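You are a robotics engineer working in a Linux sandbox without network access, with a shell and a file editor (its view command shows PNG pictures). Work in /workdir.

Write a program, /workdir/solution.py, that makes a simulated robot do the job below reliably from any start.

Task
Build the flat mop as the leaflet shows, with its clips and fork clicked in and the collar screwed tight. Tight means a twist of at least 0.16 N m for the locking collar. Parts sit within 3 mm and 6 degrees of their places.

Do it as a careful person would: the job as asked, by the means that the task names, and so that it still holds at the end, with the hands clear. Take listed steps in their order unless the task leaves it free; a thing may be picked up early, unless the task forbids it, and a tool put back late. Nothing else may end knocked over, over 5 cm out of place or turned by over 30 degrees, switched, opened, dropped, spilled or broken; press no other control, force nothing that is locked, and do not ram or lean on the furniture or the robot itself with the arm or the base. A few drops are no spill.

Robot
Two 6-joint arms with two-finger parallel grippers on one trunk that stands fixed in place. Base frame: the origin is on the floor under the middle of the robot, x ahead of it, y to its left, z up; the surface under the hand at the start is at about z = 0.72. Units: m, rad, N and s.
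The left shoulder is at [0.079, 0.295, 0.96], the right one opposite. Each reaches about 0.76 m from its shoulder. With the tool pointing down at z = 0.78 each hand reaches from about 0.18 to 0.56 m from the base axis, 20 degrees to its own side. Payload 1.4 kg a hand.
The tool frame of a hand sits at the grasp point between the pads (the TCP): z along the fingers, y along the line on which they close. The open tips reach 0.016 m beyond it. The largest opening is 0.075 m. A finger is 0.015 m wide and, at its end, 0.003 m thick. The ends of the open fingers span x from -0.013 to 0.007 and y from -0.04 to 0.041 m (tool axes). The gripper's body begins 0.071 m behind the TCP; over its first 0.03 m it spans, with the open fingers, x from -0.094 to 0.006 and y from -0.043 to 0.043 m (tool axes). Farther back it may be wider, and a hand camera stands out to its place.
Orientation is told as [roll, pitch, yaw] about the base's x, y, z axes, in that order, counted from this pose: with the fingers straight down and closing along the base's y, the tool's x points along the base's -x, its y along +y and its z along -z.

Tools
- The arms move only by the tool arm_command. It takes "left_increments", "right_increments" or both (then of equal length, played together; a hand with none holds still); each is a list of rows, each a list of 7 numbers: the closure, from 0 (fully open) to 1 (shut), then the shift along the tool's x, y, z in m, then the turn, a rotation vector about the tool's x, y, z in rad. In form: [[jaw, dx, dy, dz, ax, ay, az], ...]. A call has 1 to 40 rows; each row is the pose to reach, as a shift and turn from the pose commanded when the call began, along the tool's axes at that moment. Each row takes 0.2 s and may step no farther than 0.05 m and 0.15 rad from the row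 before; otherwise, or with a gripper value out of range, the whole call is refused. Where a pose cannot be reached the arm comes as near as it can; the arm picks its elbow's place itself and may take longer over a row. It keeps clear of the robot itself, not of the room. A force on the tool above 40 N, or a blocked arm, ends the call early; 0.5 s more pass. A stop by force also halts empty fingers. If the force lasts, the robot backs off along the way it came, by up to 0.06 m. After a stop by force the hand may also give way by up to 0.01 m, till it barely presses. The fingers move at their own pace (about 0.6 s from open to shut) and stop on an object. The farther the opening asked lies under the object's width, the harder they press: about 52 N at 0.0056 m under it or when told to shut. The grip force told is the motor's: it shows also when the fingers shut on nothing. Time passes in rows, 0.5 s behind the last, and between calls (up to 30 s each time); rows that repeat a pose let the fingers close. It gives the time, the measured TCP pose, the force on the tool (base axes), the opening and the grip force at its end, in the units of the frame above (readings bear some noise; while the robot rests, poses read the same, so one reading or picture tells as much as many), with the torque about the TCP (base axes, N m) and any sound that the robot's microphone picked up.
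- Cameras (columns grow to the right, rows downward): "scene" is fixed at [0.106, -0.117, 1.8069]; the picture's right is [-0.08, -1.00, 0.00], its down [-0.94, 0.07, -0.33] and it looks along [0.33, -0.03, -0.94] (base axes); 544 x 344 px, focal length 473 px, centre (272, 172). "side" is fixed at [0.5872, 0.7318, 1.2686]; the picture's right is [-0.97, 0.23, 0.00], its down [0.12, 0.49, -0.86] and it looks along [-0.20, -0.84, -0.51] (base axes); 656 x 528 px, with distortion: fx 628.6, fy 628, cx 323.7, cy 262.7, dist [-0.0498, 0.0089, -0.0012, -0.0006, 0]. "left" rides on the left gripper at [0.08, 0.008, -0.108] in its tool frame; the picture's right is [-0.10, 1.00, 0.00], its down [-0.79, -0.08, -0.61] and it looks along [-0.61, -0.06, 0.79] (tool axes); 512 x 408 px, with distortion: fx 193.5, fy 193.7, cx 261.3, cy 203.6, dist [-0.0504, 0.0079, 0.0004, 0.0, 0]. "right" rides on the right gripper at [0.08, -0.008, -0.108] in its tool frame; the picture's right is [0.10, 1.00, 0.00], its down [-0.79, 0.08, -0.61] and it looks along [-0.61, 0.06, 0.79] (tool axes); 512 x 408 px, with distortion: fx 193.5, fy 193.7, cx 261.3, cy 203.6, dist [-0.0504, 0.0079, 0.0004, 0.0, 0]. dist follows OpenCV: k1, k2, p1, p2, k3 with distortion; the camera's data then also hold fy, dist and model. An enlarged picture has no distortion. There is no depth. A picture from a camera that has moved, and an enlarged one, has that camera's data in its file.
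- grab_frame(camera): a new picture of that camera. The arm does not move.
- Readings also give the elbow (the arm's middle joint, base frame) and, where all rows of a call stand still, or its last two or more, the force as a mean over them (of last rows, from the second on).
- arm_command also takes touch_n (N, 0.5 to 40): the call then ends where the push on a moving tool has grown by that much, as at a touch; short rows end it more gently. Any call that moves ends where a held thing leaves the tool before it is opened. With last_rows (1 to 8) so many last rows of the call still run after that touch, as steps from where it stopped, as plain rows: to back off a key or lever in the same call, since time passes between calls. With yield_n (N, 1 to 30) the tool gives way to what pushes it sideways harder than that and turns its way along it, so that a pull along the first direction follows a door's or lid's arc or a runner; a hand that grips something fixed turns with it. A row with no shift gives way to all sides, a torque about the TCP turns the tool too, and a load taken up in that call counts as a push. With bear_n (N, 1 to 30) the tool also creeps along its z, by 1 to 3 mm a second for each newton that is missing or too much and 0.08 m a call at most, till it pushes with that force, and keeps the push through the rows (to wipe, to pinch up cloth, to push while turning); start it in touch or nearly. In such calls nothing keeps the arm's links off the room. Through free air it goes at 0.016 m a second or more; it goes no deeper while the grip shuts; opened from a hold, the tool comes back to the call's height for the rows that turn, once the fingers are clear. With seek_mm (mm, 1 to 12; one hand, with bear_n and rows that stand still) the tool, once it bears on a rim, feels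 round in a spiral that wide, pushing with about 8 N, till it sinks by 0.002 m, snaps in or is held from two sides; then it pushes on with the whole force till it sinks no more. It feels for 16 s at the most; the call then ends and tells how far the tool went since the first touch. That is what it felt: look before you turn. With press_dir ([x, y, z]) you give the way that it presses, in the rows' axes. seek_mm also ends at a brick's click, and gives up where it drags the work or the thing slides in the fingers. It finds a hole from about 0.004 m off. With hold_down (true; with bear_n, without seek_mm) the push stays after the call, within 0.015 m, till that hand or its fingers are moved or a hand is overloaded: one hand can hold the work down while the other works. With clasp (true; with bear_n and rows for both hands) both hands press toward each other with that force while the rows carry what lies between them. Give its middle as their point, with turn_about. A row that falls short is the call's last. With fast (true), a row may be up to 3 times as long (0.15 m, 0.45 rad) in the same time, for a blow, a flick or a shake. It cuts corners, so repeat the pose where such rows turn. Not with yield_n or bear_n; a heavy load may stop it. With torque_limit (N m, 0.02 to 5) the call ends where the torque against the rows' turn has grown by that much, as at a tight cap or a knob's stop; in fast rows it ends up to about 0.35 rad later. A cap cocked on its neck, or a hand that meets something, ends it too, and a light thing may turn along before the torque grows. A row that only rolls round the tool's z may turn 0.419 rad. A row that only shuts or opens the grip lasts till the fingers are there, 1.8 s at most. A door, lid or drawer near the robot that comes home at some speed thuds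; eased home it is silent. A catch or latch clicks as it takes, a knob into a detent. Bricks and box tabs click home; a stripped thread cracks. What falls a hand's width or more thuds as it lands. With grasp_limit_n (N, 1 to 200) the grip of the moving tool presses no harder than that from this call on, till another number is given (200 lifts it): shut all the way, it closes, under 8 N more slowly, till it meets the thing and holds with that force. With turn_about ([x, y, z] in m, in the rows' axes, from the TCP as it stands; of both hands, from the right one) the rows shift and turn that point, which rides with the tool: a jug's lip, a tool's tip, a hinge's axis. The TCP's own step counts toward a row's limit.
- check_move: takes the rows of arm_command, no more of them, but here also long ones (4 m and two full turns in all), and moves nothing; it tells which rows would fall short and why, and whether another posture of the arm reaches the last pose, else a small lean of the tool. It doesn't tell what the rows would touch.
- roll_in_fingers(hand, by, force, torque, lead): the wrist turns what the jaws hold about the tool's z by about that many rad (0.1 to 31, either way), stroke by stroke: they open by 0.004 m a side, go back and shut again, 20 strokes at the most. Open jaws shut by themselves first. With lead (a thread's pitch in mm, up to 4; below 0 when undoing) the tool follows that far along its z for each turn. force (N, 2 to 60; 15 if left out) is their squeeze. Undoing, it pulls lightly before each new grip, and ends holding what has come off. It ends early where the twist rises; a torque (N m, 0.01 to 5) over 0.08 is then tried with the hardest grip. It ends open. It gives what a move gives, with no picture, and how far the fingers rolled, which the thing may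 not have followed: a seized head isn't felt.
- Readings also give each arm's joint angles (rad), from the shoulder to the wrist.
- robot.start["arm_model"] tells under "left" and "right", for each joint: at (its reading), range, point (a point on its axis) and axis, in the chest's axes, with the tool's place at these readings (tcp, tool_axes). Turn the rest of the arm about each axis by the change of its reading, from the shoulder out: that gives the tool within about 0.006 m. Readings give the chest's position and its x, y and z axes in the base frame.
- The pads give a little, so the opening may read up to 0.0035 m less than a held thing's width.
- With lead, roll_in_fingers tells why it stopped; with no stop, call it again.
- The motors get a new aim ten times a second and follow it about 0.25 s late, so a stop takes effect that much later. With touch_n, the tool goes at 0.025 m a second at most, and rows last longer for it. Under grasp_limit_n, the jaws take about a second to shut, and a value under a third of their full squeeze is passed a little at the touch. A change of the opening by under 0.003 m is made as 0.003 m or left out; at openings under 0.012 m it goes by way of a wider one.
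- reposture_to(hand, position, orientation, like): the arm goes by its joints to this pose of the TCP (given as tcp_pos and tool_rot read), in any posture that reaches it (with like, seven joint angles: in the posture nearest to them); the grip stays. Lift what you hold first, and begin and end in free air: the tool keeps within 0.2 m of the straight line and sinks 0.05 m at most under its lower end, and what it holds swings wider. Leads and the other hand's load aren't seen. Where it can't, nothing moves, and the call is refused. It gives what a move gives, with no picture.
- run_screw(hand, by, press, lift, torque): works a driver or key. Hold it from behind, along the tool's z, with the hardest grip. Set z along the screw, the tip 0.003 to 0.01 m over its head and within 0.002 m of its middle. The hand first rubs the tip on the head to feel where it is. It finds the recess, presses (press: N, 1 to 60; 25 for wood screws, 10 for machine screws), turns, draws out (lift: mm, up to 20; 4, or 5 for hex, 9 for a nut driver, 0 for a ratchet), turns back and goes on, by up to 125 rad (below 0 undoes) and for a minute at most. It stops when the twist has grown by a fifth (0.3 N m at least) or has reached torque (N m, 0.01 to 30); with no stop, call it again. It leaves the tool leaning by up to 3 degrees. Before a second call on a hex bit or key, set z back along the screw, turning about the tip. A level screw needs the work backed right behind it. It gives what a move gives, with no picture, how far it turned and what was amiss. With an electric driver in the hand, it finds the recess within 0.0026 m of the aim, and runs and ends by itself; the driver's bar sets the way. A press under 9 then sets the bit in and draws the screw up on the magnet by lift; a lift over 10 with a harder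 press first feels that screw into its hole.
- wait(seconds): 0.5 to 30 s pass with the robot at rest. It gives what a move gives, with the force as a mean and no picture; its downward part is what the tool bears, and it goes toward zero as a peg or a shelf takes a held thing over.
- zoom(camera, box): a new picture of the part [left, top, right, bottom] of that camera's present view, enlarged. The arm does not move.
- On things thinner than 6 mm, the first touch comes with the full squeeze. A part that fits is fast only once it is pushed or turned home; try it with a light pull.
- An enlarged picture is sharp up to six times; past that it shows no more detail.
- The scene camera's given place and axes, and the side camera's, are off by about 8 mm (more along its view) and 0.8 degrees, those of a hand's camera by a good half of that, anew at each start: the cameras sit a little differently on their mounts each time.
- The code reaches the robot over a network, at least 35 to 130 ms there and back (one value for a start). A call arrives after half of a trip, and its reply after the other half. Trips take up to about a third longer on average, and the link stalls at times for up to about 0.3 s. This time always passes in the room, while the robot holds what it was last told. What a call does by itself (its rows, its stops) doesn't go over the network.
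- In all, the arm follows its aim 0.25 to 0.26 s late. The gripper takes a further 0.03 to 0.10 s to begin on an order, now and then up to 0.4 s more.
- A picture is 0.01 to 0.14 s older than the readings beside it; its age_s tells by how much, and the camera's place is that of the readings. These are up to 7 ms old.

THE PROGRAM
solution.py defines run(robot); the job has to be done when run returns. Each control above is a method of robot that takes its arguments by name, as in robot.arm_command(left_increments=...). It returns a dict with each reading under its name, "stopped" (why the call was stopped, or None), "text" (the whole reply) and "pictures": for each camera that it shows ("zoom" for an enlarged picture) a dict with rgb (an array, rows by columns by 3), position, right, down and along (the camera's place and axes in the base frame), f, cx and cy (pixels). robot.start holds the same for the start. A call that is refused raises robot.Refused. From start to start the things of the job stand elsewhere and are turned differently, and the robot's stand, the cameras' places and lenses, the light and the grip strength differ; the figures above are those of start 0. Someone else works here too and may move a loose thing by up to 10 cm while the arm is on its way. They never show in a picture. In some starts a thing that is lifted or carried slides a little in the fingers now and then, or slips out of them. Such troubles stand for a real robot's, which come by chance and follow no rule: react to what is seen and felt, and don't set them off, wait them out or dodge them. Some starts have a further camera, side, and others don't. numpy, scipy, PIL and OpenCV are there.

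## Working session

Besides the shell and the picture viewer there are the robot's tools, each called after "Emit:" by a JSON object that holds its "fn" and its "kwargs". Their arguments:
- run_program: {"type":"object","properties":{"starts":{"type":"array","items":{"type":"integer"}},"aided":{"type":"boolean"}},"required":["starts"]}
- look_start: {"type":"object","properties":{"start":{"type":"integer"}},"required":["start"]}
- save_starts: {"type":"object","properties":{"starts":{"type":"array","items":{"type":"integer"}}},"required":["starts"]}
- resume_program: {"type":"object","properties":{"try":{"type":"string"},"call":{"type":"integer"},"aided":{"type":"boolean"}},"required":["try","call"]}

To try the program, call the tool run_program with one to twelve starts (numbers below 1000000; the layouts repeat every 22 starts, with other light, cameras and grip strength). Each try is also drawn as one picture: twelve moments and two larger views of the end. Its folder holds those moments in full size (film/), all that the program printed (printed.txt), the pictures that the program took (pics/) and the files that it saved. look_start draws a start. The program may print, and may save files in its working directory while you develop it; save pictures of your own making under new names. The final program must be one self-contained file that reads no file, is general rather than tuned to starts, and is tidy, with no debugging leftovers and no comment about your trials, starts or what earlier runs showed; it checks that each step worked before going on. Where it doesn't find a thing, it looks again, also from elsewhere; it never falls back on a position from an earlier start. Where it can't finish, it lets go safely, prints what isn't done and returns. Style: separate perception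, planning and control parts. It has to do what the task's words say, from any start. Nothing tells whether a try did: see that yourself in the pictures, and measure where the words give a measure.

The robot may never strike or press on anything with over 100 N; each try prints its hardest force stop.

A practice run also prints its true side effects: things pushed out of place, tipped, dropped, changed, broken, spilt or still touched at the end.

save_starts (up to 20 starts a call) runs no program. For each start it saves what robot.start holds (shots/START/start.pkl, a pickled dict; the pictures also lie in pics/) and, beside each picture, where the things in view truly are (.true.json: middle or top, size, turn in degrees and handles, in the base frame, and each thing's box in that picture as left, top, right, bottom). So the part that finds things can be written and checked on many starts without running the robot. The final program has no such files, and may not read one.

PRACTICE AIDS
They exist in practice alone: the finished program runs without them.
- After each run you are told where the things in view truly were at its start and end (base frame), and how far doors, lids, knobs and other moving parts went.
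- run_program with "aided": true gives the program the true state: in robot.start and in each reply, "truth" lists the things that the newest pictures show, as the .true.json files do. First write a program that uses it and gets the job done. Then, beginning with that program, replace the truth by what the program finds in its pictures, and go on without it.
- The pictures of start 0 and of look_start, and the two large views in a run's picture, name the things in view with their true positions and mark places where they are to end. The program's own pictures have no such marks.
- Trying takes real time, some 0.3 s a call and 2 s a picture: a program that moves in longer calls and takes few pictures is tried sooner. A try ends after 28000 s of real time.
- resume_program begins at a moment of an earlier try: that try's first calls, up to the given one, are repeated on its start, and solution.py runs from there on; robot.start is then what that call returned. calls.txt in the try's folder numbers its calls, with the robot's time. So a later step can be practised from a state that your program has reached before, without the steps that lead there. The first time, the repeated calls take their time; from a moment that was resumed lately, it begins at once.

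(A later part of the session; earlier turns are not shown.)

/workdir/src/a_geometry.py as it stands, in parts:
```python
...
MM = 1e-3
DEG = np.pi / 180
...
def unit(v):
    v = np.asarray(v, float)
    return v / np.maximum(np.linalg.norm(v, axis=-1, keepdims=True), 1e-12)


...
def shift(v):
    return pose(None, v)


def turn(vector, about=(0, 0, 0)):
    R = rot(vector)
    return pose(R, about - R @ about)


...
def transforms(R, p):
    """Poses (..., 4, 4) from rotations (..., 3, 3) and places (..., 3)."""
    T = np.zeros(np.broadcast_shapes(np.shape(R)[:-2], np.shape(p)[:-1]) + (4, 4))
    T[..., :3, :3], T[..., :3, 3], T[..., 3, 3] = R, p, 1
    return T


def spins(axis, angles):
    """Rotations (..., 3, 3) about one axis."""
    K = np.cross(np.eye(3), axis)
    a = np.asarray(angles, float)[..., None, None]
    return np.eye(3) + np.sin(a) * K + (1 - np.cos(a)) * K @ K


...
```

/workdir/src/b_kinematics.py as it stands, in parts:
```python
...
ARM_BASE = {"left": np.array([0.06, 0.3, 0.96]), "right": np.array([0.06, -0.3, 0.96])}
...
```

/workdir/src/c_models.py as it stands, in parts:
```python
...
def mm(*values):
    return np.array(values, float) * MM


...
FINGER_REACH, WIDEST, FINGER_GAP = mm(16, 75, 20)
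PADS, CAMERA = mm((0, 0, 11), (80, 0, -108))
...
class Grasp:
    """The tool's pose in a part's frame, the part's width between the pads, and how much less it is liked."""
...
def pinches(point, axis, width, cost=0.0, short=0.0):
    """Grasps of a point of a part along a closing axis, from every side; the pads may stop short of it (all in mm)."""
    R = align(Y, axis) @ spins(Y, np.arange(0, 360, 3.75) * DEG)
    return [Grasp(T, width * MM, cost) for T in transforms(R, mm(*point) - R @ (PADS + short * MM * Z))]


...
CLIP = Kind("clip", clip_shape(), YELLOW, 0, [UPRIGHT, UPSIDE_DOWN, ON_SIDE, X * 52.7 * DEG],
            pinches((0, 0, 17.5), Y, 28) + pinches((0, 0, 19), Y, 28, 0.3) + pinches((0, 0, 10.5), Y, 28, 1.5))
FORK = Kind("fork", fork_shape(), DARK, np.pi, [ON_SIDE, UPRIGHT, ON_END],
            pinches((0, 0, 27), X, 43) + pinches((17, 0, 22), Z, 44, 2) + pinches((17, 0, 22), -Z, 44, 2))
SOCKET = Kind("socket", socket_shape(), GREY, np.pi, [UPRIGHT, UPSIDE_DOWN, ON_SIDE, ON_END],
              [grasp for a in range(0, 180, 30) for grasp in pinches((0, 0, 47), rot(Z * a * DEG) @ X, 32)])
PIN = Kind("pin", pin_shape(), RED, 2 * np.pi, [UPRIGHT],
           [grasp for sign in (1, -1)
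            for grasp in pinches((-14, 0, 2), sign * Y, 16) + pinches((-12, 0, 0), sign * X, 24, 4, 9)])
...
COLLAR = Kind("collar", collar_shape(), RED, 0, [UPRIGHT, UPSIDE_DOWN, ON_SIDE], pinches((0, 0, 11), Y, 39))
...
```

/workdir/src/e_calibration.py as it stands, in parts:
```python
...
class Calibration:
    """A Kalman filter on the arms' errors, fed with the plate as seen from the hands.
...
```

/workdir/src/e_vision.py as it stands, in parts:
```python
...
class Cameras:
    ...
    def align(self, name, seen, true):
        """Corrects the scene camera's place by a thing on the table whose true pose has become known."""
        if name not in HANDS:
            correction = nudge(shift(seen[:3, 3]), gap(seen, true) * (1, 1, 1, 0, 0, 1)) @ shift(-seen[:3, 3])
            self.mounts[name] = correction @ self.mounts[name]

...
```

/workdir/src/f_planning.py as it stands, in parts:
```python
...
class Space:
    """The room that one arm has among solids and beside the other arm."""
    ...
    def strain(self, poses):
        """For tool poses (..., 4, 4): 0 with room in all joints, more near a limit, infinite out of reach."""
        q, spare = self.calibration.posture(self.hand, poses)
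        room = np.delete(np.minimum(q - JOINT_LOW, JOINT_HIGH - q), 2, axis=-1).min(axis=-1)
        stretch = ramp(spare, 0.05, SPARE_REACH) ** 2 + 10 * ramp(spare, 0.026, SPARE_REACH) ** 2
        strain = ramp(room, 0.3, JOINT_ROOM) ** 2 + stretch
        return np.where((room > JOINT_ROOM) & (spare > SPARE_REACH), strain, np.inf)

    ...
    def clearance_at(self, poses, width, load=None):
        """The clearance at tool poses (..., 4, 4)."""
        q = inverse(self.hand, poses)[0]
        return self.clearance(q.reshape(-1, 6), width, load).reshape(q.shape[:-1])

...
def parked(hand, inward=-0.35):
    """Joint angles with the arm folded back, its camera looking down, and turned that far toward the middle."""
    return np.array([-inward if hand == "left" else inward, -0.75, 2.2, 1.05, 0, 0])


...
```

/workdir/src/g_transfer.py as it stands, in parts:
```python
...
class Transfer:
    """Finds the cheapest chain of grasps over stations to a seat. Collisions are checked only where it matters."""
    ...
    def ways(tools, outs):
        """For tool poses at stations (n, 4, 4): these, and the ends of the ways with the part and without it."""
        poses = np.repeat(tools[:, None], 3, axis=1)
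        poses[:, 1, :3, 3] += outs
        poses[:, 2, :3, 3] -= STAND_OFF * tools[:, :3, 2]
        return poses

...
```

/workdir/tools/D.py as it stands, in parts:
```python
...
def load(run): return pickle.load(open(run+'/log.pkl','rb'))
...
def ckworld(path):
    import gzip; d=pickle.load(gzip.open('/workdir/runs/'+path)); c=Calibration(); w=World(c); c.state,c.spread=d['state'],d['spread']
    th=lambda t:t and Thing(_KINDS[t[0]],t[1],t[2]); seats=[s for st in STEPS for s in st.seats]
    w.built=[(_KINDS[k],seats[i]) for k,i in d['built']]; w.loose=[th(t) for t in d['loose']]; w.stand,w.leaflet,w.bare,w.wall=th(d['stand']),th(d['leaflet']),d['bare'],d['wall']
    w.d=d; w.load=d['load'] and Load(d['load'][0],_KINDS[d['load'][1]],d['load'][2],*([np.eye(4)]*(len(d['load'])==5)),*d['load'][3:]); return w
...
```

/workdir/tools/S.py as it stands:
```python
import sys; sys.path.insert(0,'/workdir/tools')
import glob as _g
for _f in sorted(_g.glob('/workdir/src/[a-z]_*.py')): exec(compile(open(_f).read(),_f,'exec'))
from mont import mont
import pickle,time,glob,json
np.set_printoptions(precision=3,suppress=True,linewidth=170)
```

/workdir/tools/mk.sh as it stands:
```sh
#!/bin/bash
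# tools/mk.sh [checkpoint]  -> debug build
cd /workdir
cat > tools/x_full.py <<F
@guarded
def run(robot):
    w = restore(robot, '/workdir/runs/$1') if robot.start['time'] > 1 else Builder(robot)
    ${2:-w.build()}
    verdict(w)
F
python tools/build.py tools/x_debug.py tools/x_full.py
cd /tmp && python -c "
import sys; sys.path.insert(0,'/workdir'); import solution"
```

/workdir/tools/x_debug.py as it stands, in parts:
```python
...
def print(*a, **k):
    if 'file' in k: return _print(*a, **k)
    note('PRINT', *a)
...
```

View /workdir/runs/086_start164/film.png

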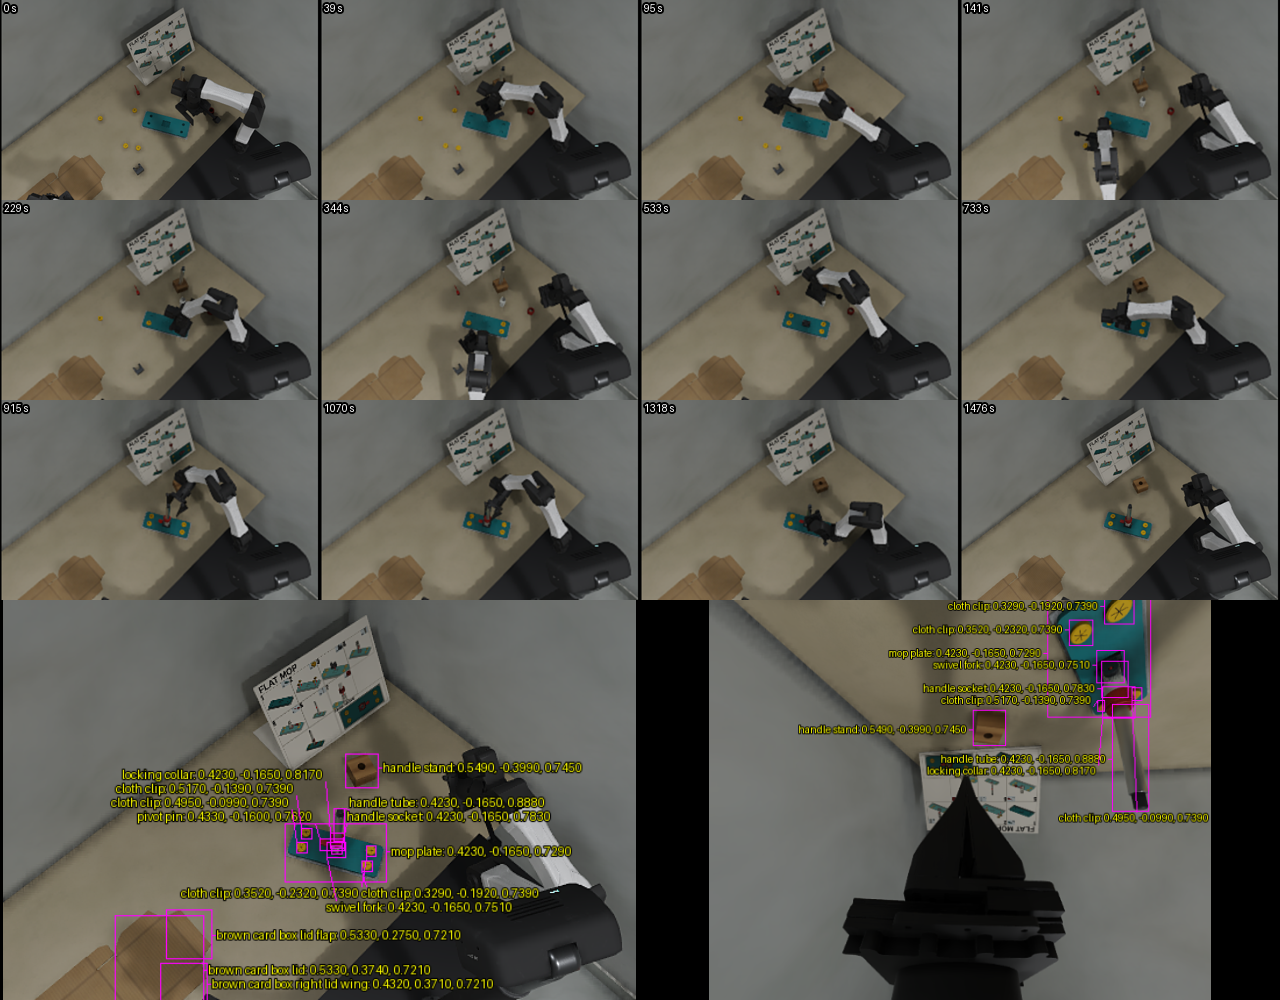

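```bash
cd /workdir; cat src/f_planning.py; grep -l "no hand can take" runs/0[6-8]*/printed.txt | while read f; do echo $f $(grep -c "no hand can take" $f) $(grep "no hand can take" $f | sort -u | head -2); done
```

```text
# =============================================================================
# Planning: room to move
# =============================================================================

BODY_MARGIN = 3 * MM
LINK_BALLS = ([(1, Z * z, 0.05) for z in np.linspace(0, UPPER_ARM, 6)]
              + [(2, rot(-Y * FOREARM_BEND)[:, 2] * z + X * -0.02, 0.05) for z in np.linspace(0, FOREARM, 8)]
              + [(3, mm(0, 0, 20), 0.045), (3, mm(-60, 0, 74), 0.045), (3, mm(-60, 0, 30), 0.04)])
HAND_BALLS = [(6, mm(*point), radius * MM) for *point, radius in (
    (-44, 0, -165, 45), (-44, 0, -115, 50), (-70, 0, -70, 62), (-15, 0, -70, 62), (-20, 0, -20, 55),
    (20, 0, -122, 25), (55, 0, -122, 25), (91, 0, -121, 30))]
FURNITURE = [box((-0.15, -0.44, 0), (0.165, 0.44, 0.875)), box((-0.07, -0.05, 0), (0.03, 0.05, 2)),
             box((-1, -2, 0), (2, 2, TABLE_Z))]
JOINT_ROOM, SPARE_REACH, ACROSS = 0.05, 0.006, np.cos(58 * DEG)


def balls(frames, layout):
    """The centres (..., n, 3) and radii of balls that ride on an arm's links."""
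    link, offset, radius = (np.array(column) for column in zip(*layout))
    frames = frames[..., link, :, :]
    return (frames[..., :3, :3] @ offset[..., None])[..., 0] + frames[..., :3, 3], radius


class Space:
    """The room that one arm has among solids and beside the other arm."""

    def __init__(self, hand, calibration, solids, other_joints):
        self.hand, self.calibration, self.solids = hand, calibration, FURNITURE + list(solids)
        self.other = balls(links(other_hand(hand), other_joints), LINK_BALLS + HAND_BALLS)

    def strain(self, poses):
        """For tool poses (..., 4, 4): 0 with room in all joints, more near a limit, infinite out of reach."""
        q, spare = self.calibration.posture(self.hand, poses)
        room = np.delete(np.minimum(q - JOINT_LOW, JOINT_HIGH - q), 2, axis=-1).min(axis=-1)
        stretch = ramp(spare, 0.05, SPARE_REACH) ** 2 + 10 * ramp(spare, 0.026, SPARE_REACH) ** 2
        strain = ramp(room, 0.3, JOINT_ROOM) ** 2 + stretch
        return np.where((room > JOINT_ROOM) & (spare > SPARE_REACH), strain, np.inf)

    def clearance(self, q, width, load=None, enough=0.03):
        """For joint angles (m, 6): how far arm, hand and load (points in the tool frame) stay from everything."""
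        frames = links(self.hand, np.atleast_2d(q))
        local = hand_cloud(width) if load is None else np.vstack([hand_cloud(width), load])
        centres, radii = balls(frames, LINK_BALLS[2:])
        tools = frames[:, 6]
        points = np.concatenate([centres, local @ tools[:, :3, :3].transpose(0, 2, 1) + tools[:, None, :3, 3]], 1)
        radii = np.r_[radii, np.full(len(BODY_CLOUD), BODY_MARGIN), np.zeros(len(local) - len(BODY_CLOUD))]
        low, high = (points - radii[:, None]).min(axis=1) - enough, (points + radii[:, None]).max(axis=1) + enough
        least = np.full(len(points), enough)
        for solid in self.solids:
            near = ((solid.low < high) & (solid.high > low)).all(axis=1)
            if near.any():
                least[near] = np.minimum(least[near], (solid.distance(points[near]) - radii).min(axis=1))
        outer = np.r_[:len(LINK_BALLS) - 2, len(LINK_BALLS) - 2:len(radii):7]
        apart = cdist(points[:, outer].reshape(-1, 3), self.other[0]).reshape(len(points), len(outer), -1)
        return np.minimum(least, (apart - radii[outer, None] - self.other[1]).min(axis=(1, 2)) - 0.015)

    def clearance_at(self, poses, width, load=None):
        """The clearance at tool poses (..., 4, 4)."""
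        q = inverse(self.hand, poses)[0]
        return self.clearance(q.reshape(-1, 6), width, load).reshape(q.shape[:-1])

    def admits(self, tool, width):
        """Whether the hand can be at a pose, if only just."""
        return self.calibration.posture(self.hand, tool)[1] > 0 and self.clearance_at(tool, width) > -3 * MM

    def route(self, start, goal, width, load, margin, narrows):
        """Joint angles to pass through from start to goal, or None: the shortest free way in a lazy roadmap.

        From an end with less room than the margin, the room has to grow, at the latest after the narrows' length.
        """
        ends = np.array([start, goal])
        tools = forward(self.hand, ends)
        allowed = np.minimum(self.clearance(ends, width, load), margin) - 2 * MM
        nodes = [start, goal]
        for T in tools:
            inward = unit((ARM_BASE[self.hand] - T[:3, 3]) * (1, 1, 0))
            for step in (0.04 * Z, 0.09 * Z, 0.16 * Z + 0.04 * inward, 0.1 * Z + 0.1 * inward, -0.07 * T[:3, 2],
                         -0.14 * T[:3, 2], -0.03 * T[:3, 2]):
                q, spare = inverse(self.hand, shift(step) @ T)
                nodes += [q] if spare > 0 else []
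        chance = np.random.default_rng(0)
        nodes += list(start + (goal - start) * chance.random((60, 1))
                      + chance.normal((0, -0.35, 0, 0, 0, 0), (0.35, 0.3, 0.3, 0.3, 0.2, 0.3), (60, 6)))
        nodes = np.clip(nodes, JOINT_LOW + 0.05, JOINT_HIGH - 0.05)
        nodes[:, 2] = np.maximum(nodes[:, 2], FOREARM_BEND + 0.35)
        nodes[:2] = ends

        def free(q):
            places = forward(self.hand, q)[:, None, :3, 3]
            beyond = np.maximum(np.linalg.norm(places - tools[:, :3, 3], axis=-1) - narrows, 0)
            needed = (allowed + 0.15 * beyond).min(axis=1)
            return self.clearance(q, width, load) > np.minimum(needed, margin)

        nodes = nodes[np.r_[True, True, free(nodes[2:])]]
        length = joint_distance(nodes[:, None], nodes)
        cost, checked = length + 0.05, set()
        for _ in range(300):
            before = dijkstra(cost, indices=0, return_predecessors=True)[1]
            if before[1] < 0:
                break
            path = [1]
            while path[0] != 0:
                path.insert(0, before[path[0]])
            for a, b in zip(path, path[1:]):
                if (a, b) not in checked:
                    checked.add((a, b))
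                    if not free(np.linspace(nodes[a], nodes[b], int(length[a, b] / 0.015) + 3)[1:-1]).all():
                        cost[a, b] = cost[b, a] = np.inf
                        break
            else:
                return nodes[path]
        return None


def joint_distance(a, b):
    """About how far the hand's parts travel between two postures."""
    return np.linalg.norm((a - b) * (0.5, 0.5, 0.45, 0.25, 0.18, 0.12), axis=-1)


def other_hand(hand):
    return HANDS[hand == "left"]


def parked(hand, inward=-0.35):
    """Joint angles with the arm folded back, its camera looking down, and turned that far toward the middle."""
    return np.array([-inward if hand == "left" else inward, -0.75, 2.2, 1.05, 0, 0])


def viewpoints(space, target, distances, width, across=0 * Z, count=400):
    """Free joint angles at which the hand's camera sees a target past the fingers and the trunk, the nearest first.

    The line of sight may be asked to run across a direction.
    """
    chance, sight, found = np.random.default_rng(1), unit((-0.35, 0, 0.94)), []
    for distance in distances:
        yaws = heading(target - ARM_BASE[space.hand]) + chance.uniform(-1.4, 1.4, count)
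        R = spins(Z, yaws) @ spins(-Y, chance.uniform(-0.5, 0.9, count)) @ TOOL_DOWN
        poses = transforms(R, target - R @ (CAMERA + distance * sight))
        poses = poses[(space.strain(poses) < 0.7) & (np.abs(R @ sight @ across) < ACROSS)][:40]
        poses = poses[[not hidden(FURNITURE[:1], apply(T, CAMERA), target + ring(0.05, 0, 6), 0).any() for T in poses]]
        if len(poses):
            found += list(inverse(space.hand, poses[space.clearance_at(poses, width) >= 0.03])[0])
        if len(found) >= 25:
            break
    return found


def beside(space, tool, load, point):
    """A pose near the tool's from which its camera sees the most around a point past the load and the fingers."""
    poses = np.array([shift(offset) @ tool for offset in np.vstack([ring(r, 0.006, 12) for r in (0.035, 0.05)])])
    solids = finger_solids(load.width) + [load.kind.hull.moved(load.pose)]
    spots = np.vstack([point + ring(0.012, z, 8) for z in (0, -0.022)])
    unseen = np.array([hidden(solids, CAMERA, apply(inv(T), spots), 2 * MM).mean() for T in poses])
    cost = 3 * unseen + 0.3 * space.strain(poses) + 10 * np.linalg.norm((poses - tool)[:, :3, 3], axis=1)
    return poses[np.where(space.clearance_at(poses, load.width, load.cloud) > 5 * MM, cost, np.inf).argmin()]
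runs/086_start164/printed.txt 3 Trouble: no hand can take the clip.
```

```bash
cd /workdir && tools/mk.sh && ls runs | tail -30 | tr '\n' ' '; cat src/b_kinematics.py; grep -n "CLIP" src/c_models.py; grep -n "def .*grasps\|def pinches\|class Grasp" -A22 src/c_models.py | head -80; cat src/e_calibration.py
```

```text
082_start140 082_start141 082_start142 082_start143 083_start137 084_start144 084_start145 084_start146 084_start147 084_start148 084_start149 084_start151 084_start152 084_start153 084_start154 084_start155 084_start159 085_start153 086_start156 086_start157 086_start158 086_start160 086_start161 086_start162 086_start163 086_start164 086_start165 086_start166 086_start167 086_start175 

# =============================================================================
# The arms' kinematics
# =============================================================================

HANDS = ("left", "right")
ARM_BASE = {"left": np.array([0.06, 0.3, 0.96]), "right": np.array([0.06, -0.3, 0.96])}
TOOL_DOWN = np.diag([-1.0, 1.0, -1.0])
SHOULDER_OUT, UPPER_ARM, FOREARM, FOREARM_BEND = 0.02, 0.264, 0.25224, 0.24017
WRIST_LINK = 0.074
WRIST_IN_TOOL = np.array([-0.044, 0.0, -0.1663])
JOINT_AXES = np.array([Z, Y, Y, Y, X, Z])
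JOINT_STIFFNESS = np.array([80.0, 80, 80, 12, 12, 12])
JOINT_LOW = np.array([-2.58, -1.535, FOREARM_BEND, -1.535, -1.535, -2.059])
JOINT_HIGH = np.array([2.58, 2.059, 3.054, 1.535, 1.535, 2.059])


def links(hand, q):
    """The frames (..., 7, 4, 4) behind each of the six joints and at the tool, for angles (..., 6)."""
    offsets = (ARM_BASE[hand], SHOULDER_OUT * X, UPPER_ARM * Z, FOREARM * rot(-Y * FOREARM_BEND)[:, 2],
               WRIST_LINK * Z, 0 * Z)
    frames = [np.eye(4)]
    for k, (offset, axis) in enumerate(zip(offsets, JOINT_AXES)):
        frames.append(frames[-1] @ transforms(spins(axis, q[..., k]), offset))
    return np.stack(frames[1:] + [frames[-1] @ shift(-WRIST_IN_TOOL)], axis=-3)


def forward(hand, q):
    return links(hand, np.asarray(q))[..., -1, :, :]


def give(hand, q, point, force):
    """By how much the joints' aims must lead them for the hand to exert this force at a point."""
    frames = links(hand, q)[:6]
    axes = (frames[:, :3, :3] @ JOINT_AXES[..., None])[..., 0]
    return (axes * np.cross(point - frames[:, :3, 3], force)).sum(axis=1) / JOINT_STIFFNESS


def inverse(hand, T):
    """Elbow-up joint angles for poses (..., 4, 4), and the spare reach."""
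    R = T[..., :3, :3]
    wrist = T[..., :3, 3] + R @ WRIST_IN_TOOL - ARM_BASE[hand]
    q0 = np.arctan2(wrist[..., 1], wrist[..., 0])
    out = np.stack([np.cos(q0), np.sin(q0), 0 * q0], axis=-1)
    side = np.stack([-np.sin(q0), np.cos(q0), 0 * q0], axis=-1)
    lateral = np.einsum("...i,...ij->...j", side, R)
    pitch = wrap(np.arctan2((out * R[..., 2]).sum(-1), R[..., 2, 2]) - 2.4) + 2.4
    r = np.hypot(wrist[..., 0], wrist[..., 1]) - SHOULDER_OUT - WRIST_LINK * np.sin(pitch)
    h = wrist[..., 2] - WRIST_LINK * np.cos(pitch)
    span = np.hypot(r, h)
    bend = np.arccos(np.clip((span**2 - UPPER_ARM**2 - FOREARM**2) / (2 * UPPER_ARM * FOREARM), -1, 1))
    q1 = np.arctan2(r, h) - np.arctan2(FOREARM * np.sin(bend), UPPER_ARM + FOREARM * np.cos(bend))
    q2 = bend + FOREARM_BEND
    q = np.stack([q0, q1, q2, pitch - q1 - q2, -np.arcsin(np.clip(lateral[..., 2], -1, 1)),
                  np.arctan2(lateral[..., 0], lateral[..., 1])], axis=-1)
    return q, np.minimum(UPPER_ARM + FOREARM - span, span - 0.095)
88:CLIP_HOLES = mm((95, 23, 0), (95, -23, 0), (-95, 23, 0), (-95, -23, 0))
89:CLIP_STEM = 9 * MM
99:    for hole in CLIP_HOLES:
260:CLIP = Kind("clip", clip_shape(), YELLOW, 0, [UPRIGHT, UPSIDE_DOWN, ON_SIDE, X * 52.7 * DEG],
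307:CLIP_SEATS = [shift(hole - CLIP_STEM * Z) for hole in CLIP_HOLES]
308:STEPS = [*[Step(CLIP, CLIP_SEATS, -Z, CLIP_STEM, 2 * MM, thumbs((0, 0, 19), -Z, [0]))] * 4,
211:class Grasp:
212-    """The tool's pose in a part's frame, the part's width between the pads, and how much less it is liked."""
213-    tool: np.ndarray
214-    width: float
215-    cost: float = 0.0
216-
217-
218:def pinches(point, axis, width, cost=0.0, short=0.0):
219-    """Grasps of a point of a part along a closing axis, from every side; the pads may stop short of it (all in mm)."""
220-    R = align(Y, axis) @ spins(Y, np.arange(0, 360, 3.75) * DEG)
221-    return [Grasp(T, width * MM, cost) for T in transforms(R, mm(*point) - R @ (PADS + short * MM * Z))]
222-
223-
224-@dataclass(eq=False)
225-class Kind:
226-    """A kind of part: its shape, how it can lie on the table and how it can be held.
227-
228-    Its first rest is the usual one. It looks the same after a turn by the period about its z (0: any turn).
229-    """
230-    name: str
231-    shape: Shape
232-    colour: int
233-    period: float
234-    rests: list
235-    grasps: list = field(default_factory=list)
236-    centred: bool = True
237-
238-    def __post_init__(self):
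239-        self.rests = [resting(self.shape, rot(vector)) if self.centred else shift(TABLE_Z * Z) for vector in self.rests]
240-        corners = self.shape.corners
# =============================================================================
# Perception: where the hands truly are
# =============================================================================

def fit_fingertips(view, width):
    """Where the open fingers are in a view whose camera is given in the tool's frame."""
    shape, (right, down, along) = fingertips_shape(width), view.camera[:3, :3].T
    offsets = np.vstack([disc(15 * MM, 1.5 * MM, right, down) + depth * along for depth in mm(*range(-18, 19, 3))])
    fits = [fit_edges(shape, T, [view], belief(6 * MM, 0.4 * DEG), 2.5 * MM, expected=np.eye(4))
            for T in match(shape, [np.eye(4)], offsets, view, 2 * MM)]
    return max(fits, key=lambda fit: fit.support)


class Calibration:
    """A Kalman filter on the arms' errors, fed with the plate as seen from the hands.

    For each arm it holds six joint offsets, the shift and lean of its base and the error of its flange;
    the last three entries are the plate's x, y and heading.
    """
    ARM_SPREAD = np.r_[0.009, 0.009, 0.009, 0.04, 0.025, 0.045, mm(6, 3, 3), 0.008, 0.008, mm(1.5, 1, 1.5), [0.005] * 3]
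    SIGHT_SPREAD = np.r_[[0.9 * MM] * 3, [0.0035] * 3]

    def __init__(self):
        self.state = np.zeros(2 * len(self.ARM_SPREAD) + 3)
        self.spread = np.diag(np.r_[self.ARM_SPREAD, self.ARM_SPREAD, 1, 1, 1] ** 2)

    def errors(self, hand, state=None):
        return (self.state if state is None else state)[:-3].reshape(2, -1)[HANDS.index(hand)]

    def ends(self, hand, state=None):
        """The errors of an arm's base and of its flange, as poses."""
        errors = self.errors(hand, state)
        return shift(errors[6:9]) @ turn(np.r_[errors[9:11], 0], ARM_BASE[hand]), nudge(np.eye(4), errors[11:])

    def tool(self, hand, reading, state=None):
        """The tool's true pose at a reading."""
        base, flange = self.ends(hand, state)
        return base @ forward(hand, inverse(hand, reading)[0] + self.errors(hand, state)[:6]) @ flange

    def posture(self, hand, tools):
        """The joint readings at which the tool truly has these poses (..., 4, 4), and the spare reach."""
        base, flange = self.ends(hand)
        q, spare = inverse(hand, inv(base) @ tools @ inv(flange))
        return q - self.errors(hand)[:6], spare

    def plate(self, state=None):
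        x, y, yaw = (self.state if state is None else state)[-3:]
        return pose(rot(Z * yaw), (x, y, TABLE_Z + PLATE_TOP))

    def loosen_plate(self, spread, T=None):
        """Lets the plate have moved by about that far, to the pose T if one is given."""
        self.spread[-3:, -3:] += np.diag([spread, spread, spread / 0.1]) ** 2
        if T is not None:
            self.state[-3:] = T[0, 3], T[1, 3], heading(T[:3, 0])

    def update(self, hand, reading, fit):
        """Takes in a fit of the plate that was made with the present state."""
        in_tool = inv(self.tool(hand, reading)) @ fit.pose
        noise = np.linalg.inv(fit.information + belief(0.05, 0.3)) * 4 + np.diag(self.SIGHT_SPREAD**2)

        def miss(state):
            return gap(self.plate(state), self.tool(hand, reading, state) @ in_tool)

        state = self.state
        for _ in range(2):
            now = miss(state)
            slope = np.array([miss(state + 1e-5 * e) - now for e in np.eye(len(state))]).T / 1e-5
            gain = self.spread @ slope.T @ np.linalg.inv(slope @ self.spread @ slope.T + noise)
            state = self.state - gain @ (now + slope @ (self.state - state))
        self.state, self.spread = state, self.spread - gain @ slope @ self.spread
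```

```bash
cd /workdir && sed -n 255,290p src/c_models.py; ls runs/*/ck_* | grep -E "08[0-5]" | head -5; python - <<'E'
import glob,re,json,numpy as np
# all true start places of loose parts, as distance from the nearer arm base
out=[]
for f in glob.glob('/workdir/shots/*/*scene*.true.json')+glob.glob('/workdir/shots/*/pics/*scene*.true.json'):
    j=json.load(open(f)); L=j if isinstance(j,list) else j.get('things',j)
    for t in L:
        c=t.get('centre') or t.get('middle')
        if c and t['name'] in ('cloth clip','swivel fork','pivot pin','handle socket','locking collar'):
            out.append((min(np.hypot(c[0]-.06,c[1]-s*.3) for s in (1,-1)),t['name'],c,f[15:25]))
out.sort(key=lambda x:-x[0]); print(len(out))
for o in out[:14]: print(o)
E
```

```text
UPRIGHT, ON_SIDE, ON_END, UPSIDE_DOWN = 0 * X, X * np.pi / 2, Y * np.pi / 2, X * np.pi
PLATE = Kind("plate", plate_shape(), TEAL, np.pi, [UPRIGHT])
LEAFLET = Kind("leaflet", leaflet_shape(), TEAL, 2 * np.pi, [UPRIGHT], centred=False)
STAND = Kind("stand", stand_shape(), WOOD, np.pi / 2, [UPRIGHT])
CLIP = Kind("clip", clip_shape(), YELLOW, 0, [UPRIGHT, UPSIDE_DOWN, ON_SIDE, X * 52.7 * DEG],
            pinches((0, 0, 17.5), Y, 28) + pinches((0, 0, 19), Y, 28, 0.3) + pinches((0, 0, 10.5), Y, 28, 1.5))
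FORK = Kind("fork", fork_shape(), DARK, np.pi, [ON_SIDE, UPRIGHT, ON_END],
            pinches((0, 0, 27), X, 43) + pinches((17, 0, 22), Z, 44, 2) + pinches((17, 0, 22), -Z, 44, 2))
SOCKET = Kind("socket", socket_shape(), GREY, np.pi, [UPRIGHT, UPSIDE_DOWN, ON_SIDE, ON_END],
              [grasp for a in range(0, 180, 30) for grasp in pinches((0, 0, 47), rot(Z * a * DEG) @ X, 32)])
PIN = Kind("pin", pin_shape(), RED, 2 * np.pi, [UPRIGHT],
           [grasp for sign in (1, -1)
            for grasp in pinches((-14, 0, 2), sign * Y, 16) + pinches((-12, 0, 0), sign * X, 24, 4, 9)])
TUBE = Kind("tube", tube_shape(), DARK, 0, [ON_SIDE],
            pinches((0, 0, 100), Y, 22) + pinches((0, 0, 135), Y, 22, 0.3) + pinches((0, 0, 170), Y, 22, 0.6))
COLLAR = Kind("collar", collar_shape(), RED, 0, [UPRIGHT, UPSIDE_DOWN, ON_SIDE], pinches((0, 0, 11), Y, 39))


def thumbs(point, way, yaws, width=0, hinge=Y):
    """Poses of the tool whose fingertips, that far apart, push a point of a part along a way (mm and degrees).

    The tool tilts about one of its axes, which stays level.
    """
    tilts = spins(hinge, np.arange(-50, 51, 5) * DEG)
    R = (spins(Z, np.array(yaws) * DEG)[:, None] @ TOOL_DOWN @ tilts).reshape(-1, 3, 3)
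    tips = mm(*itertools.product((-5.5, 5.5), (-3, 3), (0,)), *itertools.product((-12, 5.5), (-4, 4), (-8,)))
    places = mm(*point) - np.outer((way @ R @ tips.T).max(axis=1), way) - R @ (FINGER_REACH * Z)
    return [Grasp(T, width * MM) for T in transforms(R, places)]


@dataclass
class Step:
    """A step of the leaflet: the part's seats in the plate's frame, the way in (in its own axes) and how deep.

    The part counts as in if it is seen no more than the slack short of its seat. One that may need a last push
runs/025_start1/ck_085.pkl
runs/025_start2/ck_082.pkl
runs/026_start6/ck_082.pkl
runs/027_start7/ck_081.pkl
runs/027_start8/ck_080.pkl
160
(np.float64(0.6947582313294315), 'cloth clip', [0.72, 0.083, 0.73], '10/pics/00')
(np.float64(0.6883320419681188), 'cloth clip', [0.68, 0.001, 0.73], '4/pics/000')
(np.float64(0.685631096144275), 'cloth clip', [0.733, 0.169, 0.73], '12/pics/00')
(np.float64(0.6815607089614247), 'cloth clip', [0.71, 0.095, 0.73], '11/pics/00')
(np.float64(0.6805247974908777), 'swivel fork', [0.727, 0.165, 0.736], '2/pics/000')
(np.float64(0.6783546270204103), 'cloth clip', [0.701, -0.078, 0.73], '14/pics/00')
(np.float64(0.6645088411751945), 'pivot pin', [0.716, -0.194, 0.728], '10/pics/00')
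(np.float64(0.6545059205232601), 'handle socket', [0.653, -0.023, 0.759], '19/pics/00')
(np.float64(0.6460665600385149), 'swivel fork', [0.651, 0.039, 0.736], '8/pics/000')
(np.float64(0.6427767886288365), 'cloth clip', [0.629, 0.001, 0.73], '7/pics/000')
(np.float64(0.6364251723494287), 'locking collar', [0.626, -0.009, 0.733], '18/pics/00')
(np.float64(0.6328736050745045), 'locking collar', [0.637, -0.04, 0.733], '3/pics/000')
(np.float64(0.6317792335935076), 'cloth clip', [0.688, 0.231, 0.73], '19/pics/00')
(np.float64(0.6276878204967817), 'cloth clip', [0.634, -0.046, 0.73], '0/pics/000')
```

```bash
cd /workdir && ls -d runs/*start{10,32,54,76,98,120,142} 2>/dev/null | tr '\n' ' '; cat > /tmp/reach.py <<'E'
from D import *
c=Calibration()
sp=Space('left',c,[],parked('right'))
for kind,rest in ((CLIP,0),(PIN,0),(FORK,0),(SOCKET,0),(COLLAR,0)):
  for r in np.arange(0.66,0.78,0.01):
    d=unit(np.array([0.72-.06,0.083-.3,0])); p=ARM_BASE['left']*(1,1,0)+r*d
    res=[]
    for yaw in ((0,) if not kind.period else np.arange(0,180,30)):
        T=shift(p)@turn(Z*yaw*DEG)@kind.rests[rest]
        tools=(T@np.array(kind.twins))[:,None]@np.array([g.tool for g in kind.grasps])[None]
        tools=tools.reshape(-1,4,4); wid=np.tile([g.width for g in kind.grasps],len(kind.twins))
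        st=sp.strain(Transfer.ways(tools,np.tile(0.02*Z,(len(tools),1)))).max(axis=1)
        ok=np.flatnonzero(np.isfinite(st))
        if len(ok):
            cl=np.array([sp.clearance_at(tools[k],wid[k]+FINGER_GAP) for k in ok[:400]]); ok=ok[:400][cl>0.5*MM]
        res.append((len(ok), None if not len(ok) else int(np.degrees(np.arccos(-tools[ok,2,2])).max())))
    print(kind.name,round(r,2),res)
    if not any(x[0] for x in res): break
E
tools/py /tmp/reach.py
```

```text
runs/027_start10 runs/028_start10 runs/029_start10 runs/031_start10 runs/032_start10 runs/041_start10 runs/049_start32 runs/052_start32 runs/061_start54 runs/063_start76 runs/067_start98 runs/080_start120 runs/082_start142 clip 0.66 [(40, 52)]
clip 0.67 [(28, 52)]
clip 0.68 [(17, 52)]
clip 0.69 [(6, 52)]
clip 0.7 [(2, 52)]
clip 0.71 [(0, None)]
pin 0.66 [(4, 48), (3, 52), (4, 52), (3, 52), (0, None), (1, 48)]
pin 0.67 [(3, 48), (2, 52), (4, 52), (2, 52), (0, None), (0, None)]
pin 0.68 [(2, 48), (1, 52), (3, 52), (1, 52), (0, None), (0, None)]
pin 0.69 [(2, 48), (0, None), (2, 52), (1, 52), (0, None), (0, None)]
pin 0.7 [(1, 48), (0, None), (1, 52), (0, None), (0, None), (0, None)]
pin 0.71 [(0, None), (0, None), (1, 52), (0, None), (0, None), (0, None)]
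pin 0.72 [(0, None), (0, None), (0, None), (0, None), (0, None), (0, None)]
fork 0.66 [(6, 52), (0, None), (3, 52), (3, 52), (1, 52), (7, 52)]
fork 0.67 [(5, 52), (0, None), (2, 52), (2, 52), (0, None), (5, 52)]
fork 0.68 [(3, 52), (0, None), (2, 52), (1, 52), (0, None), (4, 52)]
fork 0.69 [(2, 52), (0, None), (1, 52), (0, None), (0, None), (3, 52)]
fork 0.7 [(1, 52), (0, None), (0, None), (0, None), (0, None), (2, 52)]
fork 0.71 [(0, None), (0, None), (0, None), (0, None), (0, None), (1, 52)]
fork 0.72 [(0, None), (0, None), (0, None), (0, None), (0, None), (0, None)]
socket 0.66 [(16, 63), (16, 63), (16, 63), (16, 63), (16, 63), (16, 63)]
socket 0.67 [(13, 63), (13, 63), (13, 63), (13, 63), (13, 63), (13, 63)]
socket 0.68 [(11, 63), (11, 63), (11, 63), (11, 63), (11, 63), (11, 63)]
socket 0.69 [(8, 63), (8, 63), (8, 63), (8, 63), (8, 63), (8, 63)]
socket 0.7 [(6, 63), (6, 63), (6, 63), (6, 63), (6, 63), (6, 63)]
socket 0.71 [(5, 63), (5, 63), (5, 63), (5, 63), (5, 63), (5, 63)]
socket 0.72 [(3, 63), (3, 63), (3, 63), (3, 63), (3, 63), (3, 63)]
socket 0.73 [(1, 63), (1, 63), (1, 63), (1, 63), (1, 63), (1, 63)]
socket 0.74 [(0, None), (0, None), (0, None), (0, None), (0, None), (0, None)]
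collar 0.66 [(10, 48)]
collar 0.67 [(6, 48)]
collar 0.68 [(3, 48)]
collar 0.69 [(0, None)]
```

```bash
cd /workdir && grep -n "PADS =\|PADS,.*=\|FINGER_REACH.*=\|FINGER_GAP.*=" src/c_models.py | head; sed -n 60,86p src/c_models.py; grep -n "def clip_shape" -A12 src/c_models.py; cat > /tmp/reach2.py <<'E'
from D import *
import sys
def limit(c,grasps,spare=None):
    sp=Space('left',c,[],parked('right'))
    d=unit(np.array([0.72-.06,0.083-.3,0])); last=None
    for r in np.arange(0.68,0.76,0.001):
        p=ARM_BASE['left']*(1,1,0)+r*d
        T=shift(p)@CLIP.rests[0]
        tools=((T@np.array(CLIP.twins))[:,None]@np.array([g.tool for g in grasps])[None]).reshape(-1,4,4)
        st=sp.strain(Transfer.ways(tools,np.tile(0.02*Z,(len(tools),1)))).max(axis=1)
        ok=np.flatnonzero(np.isfinite(st))
        if len(ok): ok=ok[np.minimum(sp.clearance_at(tools[ok],0.028+FINGER_GAP),sp.clearance_at(tools[ok],0.028))>0.5*MM]
        if not len(ok): return last
        last=(round(r,3),round(np.degrees(np.arccos(-tools[ok,2,2])).max(),1))
print(len(CLIP.twins))
c0=Calibration()
print('now',limit(c0,CLIP.grasps))
def fine(point,short):
    R=align(Y,Y)@spins(Y,np.arange(110,250,0.5)*DEG)
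    return [Grasp(T,0.028) for T in transforms(R,mm(*point)-R@(PADS+short*MM*Z))]
for z in (17.5,19,21):
  for short in (0,3,5): print(z,short,limit(c0,pinches((0,0,z),Y,28,0,short)),limit(c0,fine((0,0,z),short)))
fs=[sorted(glob.glob(d+'/ck_*.pkl'))[2] for d in sorted(glob.glob('/workdir/runs/0[67]*')) if len(glob.glob(d+'/ck_*.pkl'))>6][:24]
print([limit(ckworld(f[14:]).calibration,CLIP.grasps)[0] for f in fs])
E
tools/py /tmp/reach2.py
```

```text
179:FINGER_REACH, WIDEST, FINGER_GAP = mm(16, 75, 20)
180:PADS, CAMERA = mm((0, 0, 11), (80, 0, -108))


def rim(colour, outline, frame, spacing=2.5 * MM):
    """The edge of an opening in the face whose normal is the frame's z."""
    following = np.roll(outline, -1, axis=0)
    points, line = sample_lines(outline, following, spacing)
    edges = np.c_[points, unit(following - outline)[line], np.tile([*Z, *Z, 0, colour], (len(line), 1))]
    return Shape([], [], edges, np.zeros((0, 7))).moved(frame)


def mm(*values):
    return np.array(values, float) * MM


def mm_box(x, y, z):
    return box(*mm(x, y, z).T)


def mm_drum(*profile, frame=np.eye(4), count=32):
    return drum(mm(*profile), frame, count)


def cross_hole(colour, radius, x, z):
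    """The mouth of a hole along x, in the face that looks away from the middle."""
    return rim(colour, ring(radius * MM, 0, 16), pose(rot(Y * np.sign(x) * np.pi / 2), mm(x, 0, z)))


107:def clip_shape():
108-    return body(YELLOW, [mm_drum((5.7, 0), (7.1, 1.4), (7.1, 9)), mm_drum((14, 9), (14, 16.8), (12, 19))], 0.2 * MM)
109-
110-
111-def fork_shape():
112-    solids = [mm_box((-21.5, 21.5), (-16.4, 16.4), (0, 14.3))]
113-    holes = []
114-    for side in (-1, 1):
115-        top = [(10.9 * np.cos(a), 32.9 + 10.9 * np.sin(a)) for a in np.linspace(0, np.pi, 11)]
116-        profile = top + [(-10.9, 14.3), (10.9, 14.3)]
117-        solids.append(Solid(mm(*[(side * x, y, z) for x in (12.5, 21.6) for y, z in profile])))
118-        solids.append(mm_box((-12.6, 12.6), (side * 13.8, side * 16.6), (14.3, 19.5)))
119-        hole, facing = cross_hole(DARK, 3.7, 21.6, 32.8), turn(Z * np.pi * (side < 0))
24
now (np.float64(0.701), np.float64(52.5))
17.5 0 (np.float64(0.701), np.float64(52.5)) (np.float64(0.707), np.float64(54.5))
17.5 3 (np.float64(0.703), np.float64(52.5)) (np.float64(0.711), np.float64(55.0))
17.5 5 (np.float64(0.705), np.float64(52.5)) (np.float64(0.714), np.float64(55.5))
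19 0 (np.float64(0.701), np.float64(52.5)) (np.float64(0.708), np.float64(55.0))
19 3 (np.float64(0.703), np.float64(52.5)) (np.float64(0.712), np.float64(55.5))
19 5 (np.float64(0.705), np.float64(52.5)) (np.float64(0.714), np.float64(55.5))
21 0 (np.float64(0.701), np.float64(52.5)) (np.float64(0.71), np.float64(55.5))
21 3 (np.float64(0.715), np.float64(56.3)) (np.float64(0.714), np.float64(56.0))
21 5 (np.float64(0.717), np.float64(56.3)) (np.float64(0.717), np.float64(56.5))
[np.float64(0.695), np.float64(0.7), np.float64(0.705), np.float64(0.716), np.float64(0.703), np.float64(0.701), np.float64(0.712), np.float64(0.701), np.float64(0.706), np.float64(0.691), np.float64(0.698), np.float64(0.703), np.float64(0.714), np.float64(0.698), np.float64(0.704), np.float64(0.7), np.float64(0.699), np.float64(0.689), np.float64(0.698), np.float64(0.701), np.float64(0.695), np.float64(0.7), np.float64(0.704), np.float64(0.715)]
```

```bash
cd /workdir && sed -n 176,210p src/c_models.py; cat tools/mk.sh tools/mkm.sh; cat > /tmp/reach3.py <<'E'
from D import *
c=Calibration(); sp=Space('left',c,[],parked('right'))
p=np.array([0.6,0.3,0])
for kind,specs in ((CLIP,[((0,0,17.5),Y,28),((0,0,19),Y,28)]),(PIN,[((-14,0,2),Y,16),((-14,0,2),-Y,16)]),(FORK,[((0,0,27),X,43)]),(COLLAR,[((0,0,11),Y,39)]),(SOCKET,[((0,0,47),Y,32)])):
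  for point,axis,w in specs:
    out=[]
    for yaw in (0,90,180,270):
        T=shift(p)@turn(Z*yaw*DEG)@kind.rests[0]
        A=np.arange(0,360,0.25); R=align(Y,axis)@spins(Y,A*DEG)
        tools=T@transforms(R,mm(*point)-R@PADS)
        ok=np.flatnonzero(np.isfinite(sp.strain(tools))&(tools[:,0,2]>0.3))
        if len(ok):
            cl=np.minimum(sp.clearance_at(tools[ok],w*MM+FINGER_GAP),sp.clearance_at(tools[ok],w*MM)); ok=ok[cl>0.5*MM]
        if len(ok):
            k=ok[np.argmax(tools[ok,0,2])]; out.append((yaw,A[k],round(np.degrees(np.arccos(-tools[k,2,2])),2)))
    print(kind.name,point,out)
E
tools/py /tmp/reach3.py
```

```text
FINGER_ROOT = mm((6, -30, 17), (-43, -30, 15), (-94, -55, 22), (-94, -66, 22), (7, -66, 22), (7, -55, 22))
FINGERS = [[Solid([(x, side * y, z) for x, z, thickness in profile for y in (0, thickness)])
            for profile in (FINGER_TIP, FINGER_MIDDLE, FINGER_ROOT)] for side in (-1, 1)]
FINGER_REACH, WIDEST, FINGER_GAP = mm(16, 75, 20)
PADS, CAMERA = mm((0, 0, 11), (80, 0, -108))
HAND_BODY = [mm_box((-94, 6), (-43, 43), (-87, -58)), mm_box((-94, -70), (-20, 20), (-110, -87)),
             mm_drum((30, -190), (30, -87), frame=shift(mm(-44, 0, 0)), count=12),
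             mm_box((-14, 78), (-12, 12), (-130, -114)),
             mm_box((-16, 16), (-23, 23), (-14, 14)).moved(pose(rot(-Y * 37 * DEG), mm(91, 0, -121)))]
FINGER_CLOUDS = [np.vstack([solid.cloud(9 * MM) for solid in finger]) for finger in FINGERS]
BODY_CLOUD = np.vstack([solid.cloud(14 * MM) for solid in HAND_BODY])


def finger_solids(width):
    return [solid.moved(shift(Y * side * width / 2)) for side, finger in zip((-1, 1), FINGERS) for solid in finger]


def hand_cloud(width):
    return np.vstack([BODY_CLOUD, FINGER_CLOUDS[0] - Y * width / 2, FINGER_CLOUDS[1] + Y * width / 2])


def fingertips_shape(width):
    shape = body(DARK, finger_solids(width)[::3], 0, 1.2 * MM)
    shape.edges = shape.edges[shape.edges[:, 2] > FINGER_TIP[:, 1].min() + 0.5 * MM]
    return shape


def resting(shape, R):
    """The pose in which the shape, turned by R, lies on the table over the origin."""
    corners = shape.corners @ R.T
    middle = (corners.min(axis=0) + corners.max(axis=0)) / 2
    return pose(R, (-middle[0], -middle[1], TABLE_Z - corners[:, 2].min()))


@dataclass
#!/bin/bash
# tools/mk.sh [checkpoint]  -> debug build
cd /workdir
cat > tools/x_full.py <<F
@guarded
def run(robot):
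    w = restore(robot, '/workdir/runs/$1') if robot.start['time'] > 1 else Builder(robot)
    ${2:-w.build()}
    verdict(w)
F
python tools/build.py tools/x_debug.py tools/x_full.py
cd /tmp && python -c "
import sys; sys.path.insert(0,'/workdir'); import solution"
#!/bin/bash
# tools/mkm.sh 'stmt' RUN/ck_NNN.pkl ...  -> debug build that picks the checkpoint by the robot's time
cd /workdir; stmt="$1"; shift
python - "$stmt" "$@" <<'P'
import sys
d={}
for c in sys.argv[2:]:
    run,n=c.split('/')[0],int(c[-7:-4])
    t=[float(l.split()[1]) for l in open(f'/workdir/runs/{run}/calls.txt') if l.split()[0]==str(n)][0]; d[t]=c
open('tools/x_full.py','w').write(f'''@guarded
def run(robot):
    d = {d!r}
    w = restore(robot, '/workdir/runs/' + d[min(d, key=lambda t: abs(t - robot.start['time']))])
    {sys.argv[1]}
    verdict(w)
''')
print(d)
P
python tools/build.py tools/x_debug.py tools/x_full.py
clip (0, 0, 17.5) [(0, np.float64(125.5), np.float64(54.5))]
clip (0, 0, 19) [(0, np.float64(125.0), np.float64(55.0))]
pin (-14, 0, 2) [(0, np.float64(128.25), np.float64(51.75))]
pin (-14, 0, 2) [(180, np.float64(128.25), np.float64(51.75))]
fork (0, 0, 27) [(90, np.float64(35.75), np.float64(54.25))]
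collar (0, 0, 11) [(0, np.float64(127.75), np.float64(52.25))]
socket (0, 0, 47) [(0, np.float64(115.75), np.float64(64.25))]
```

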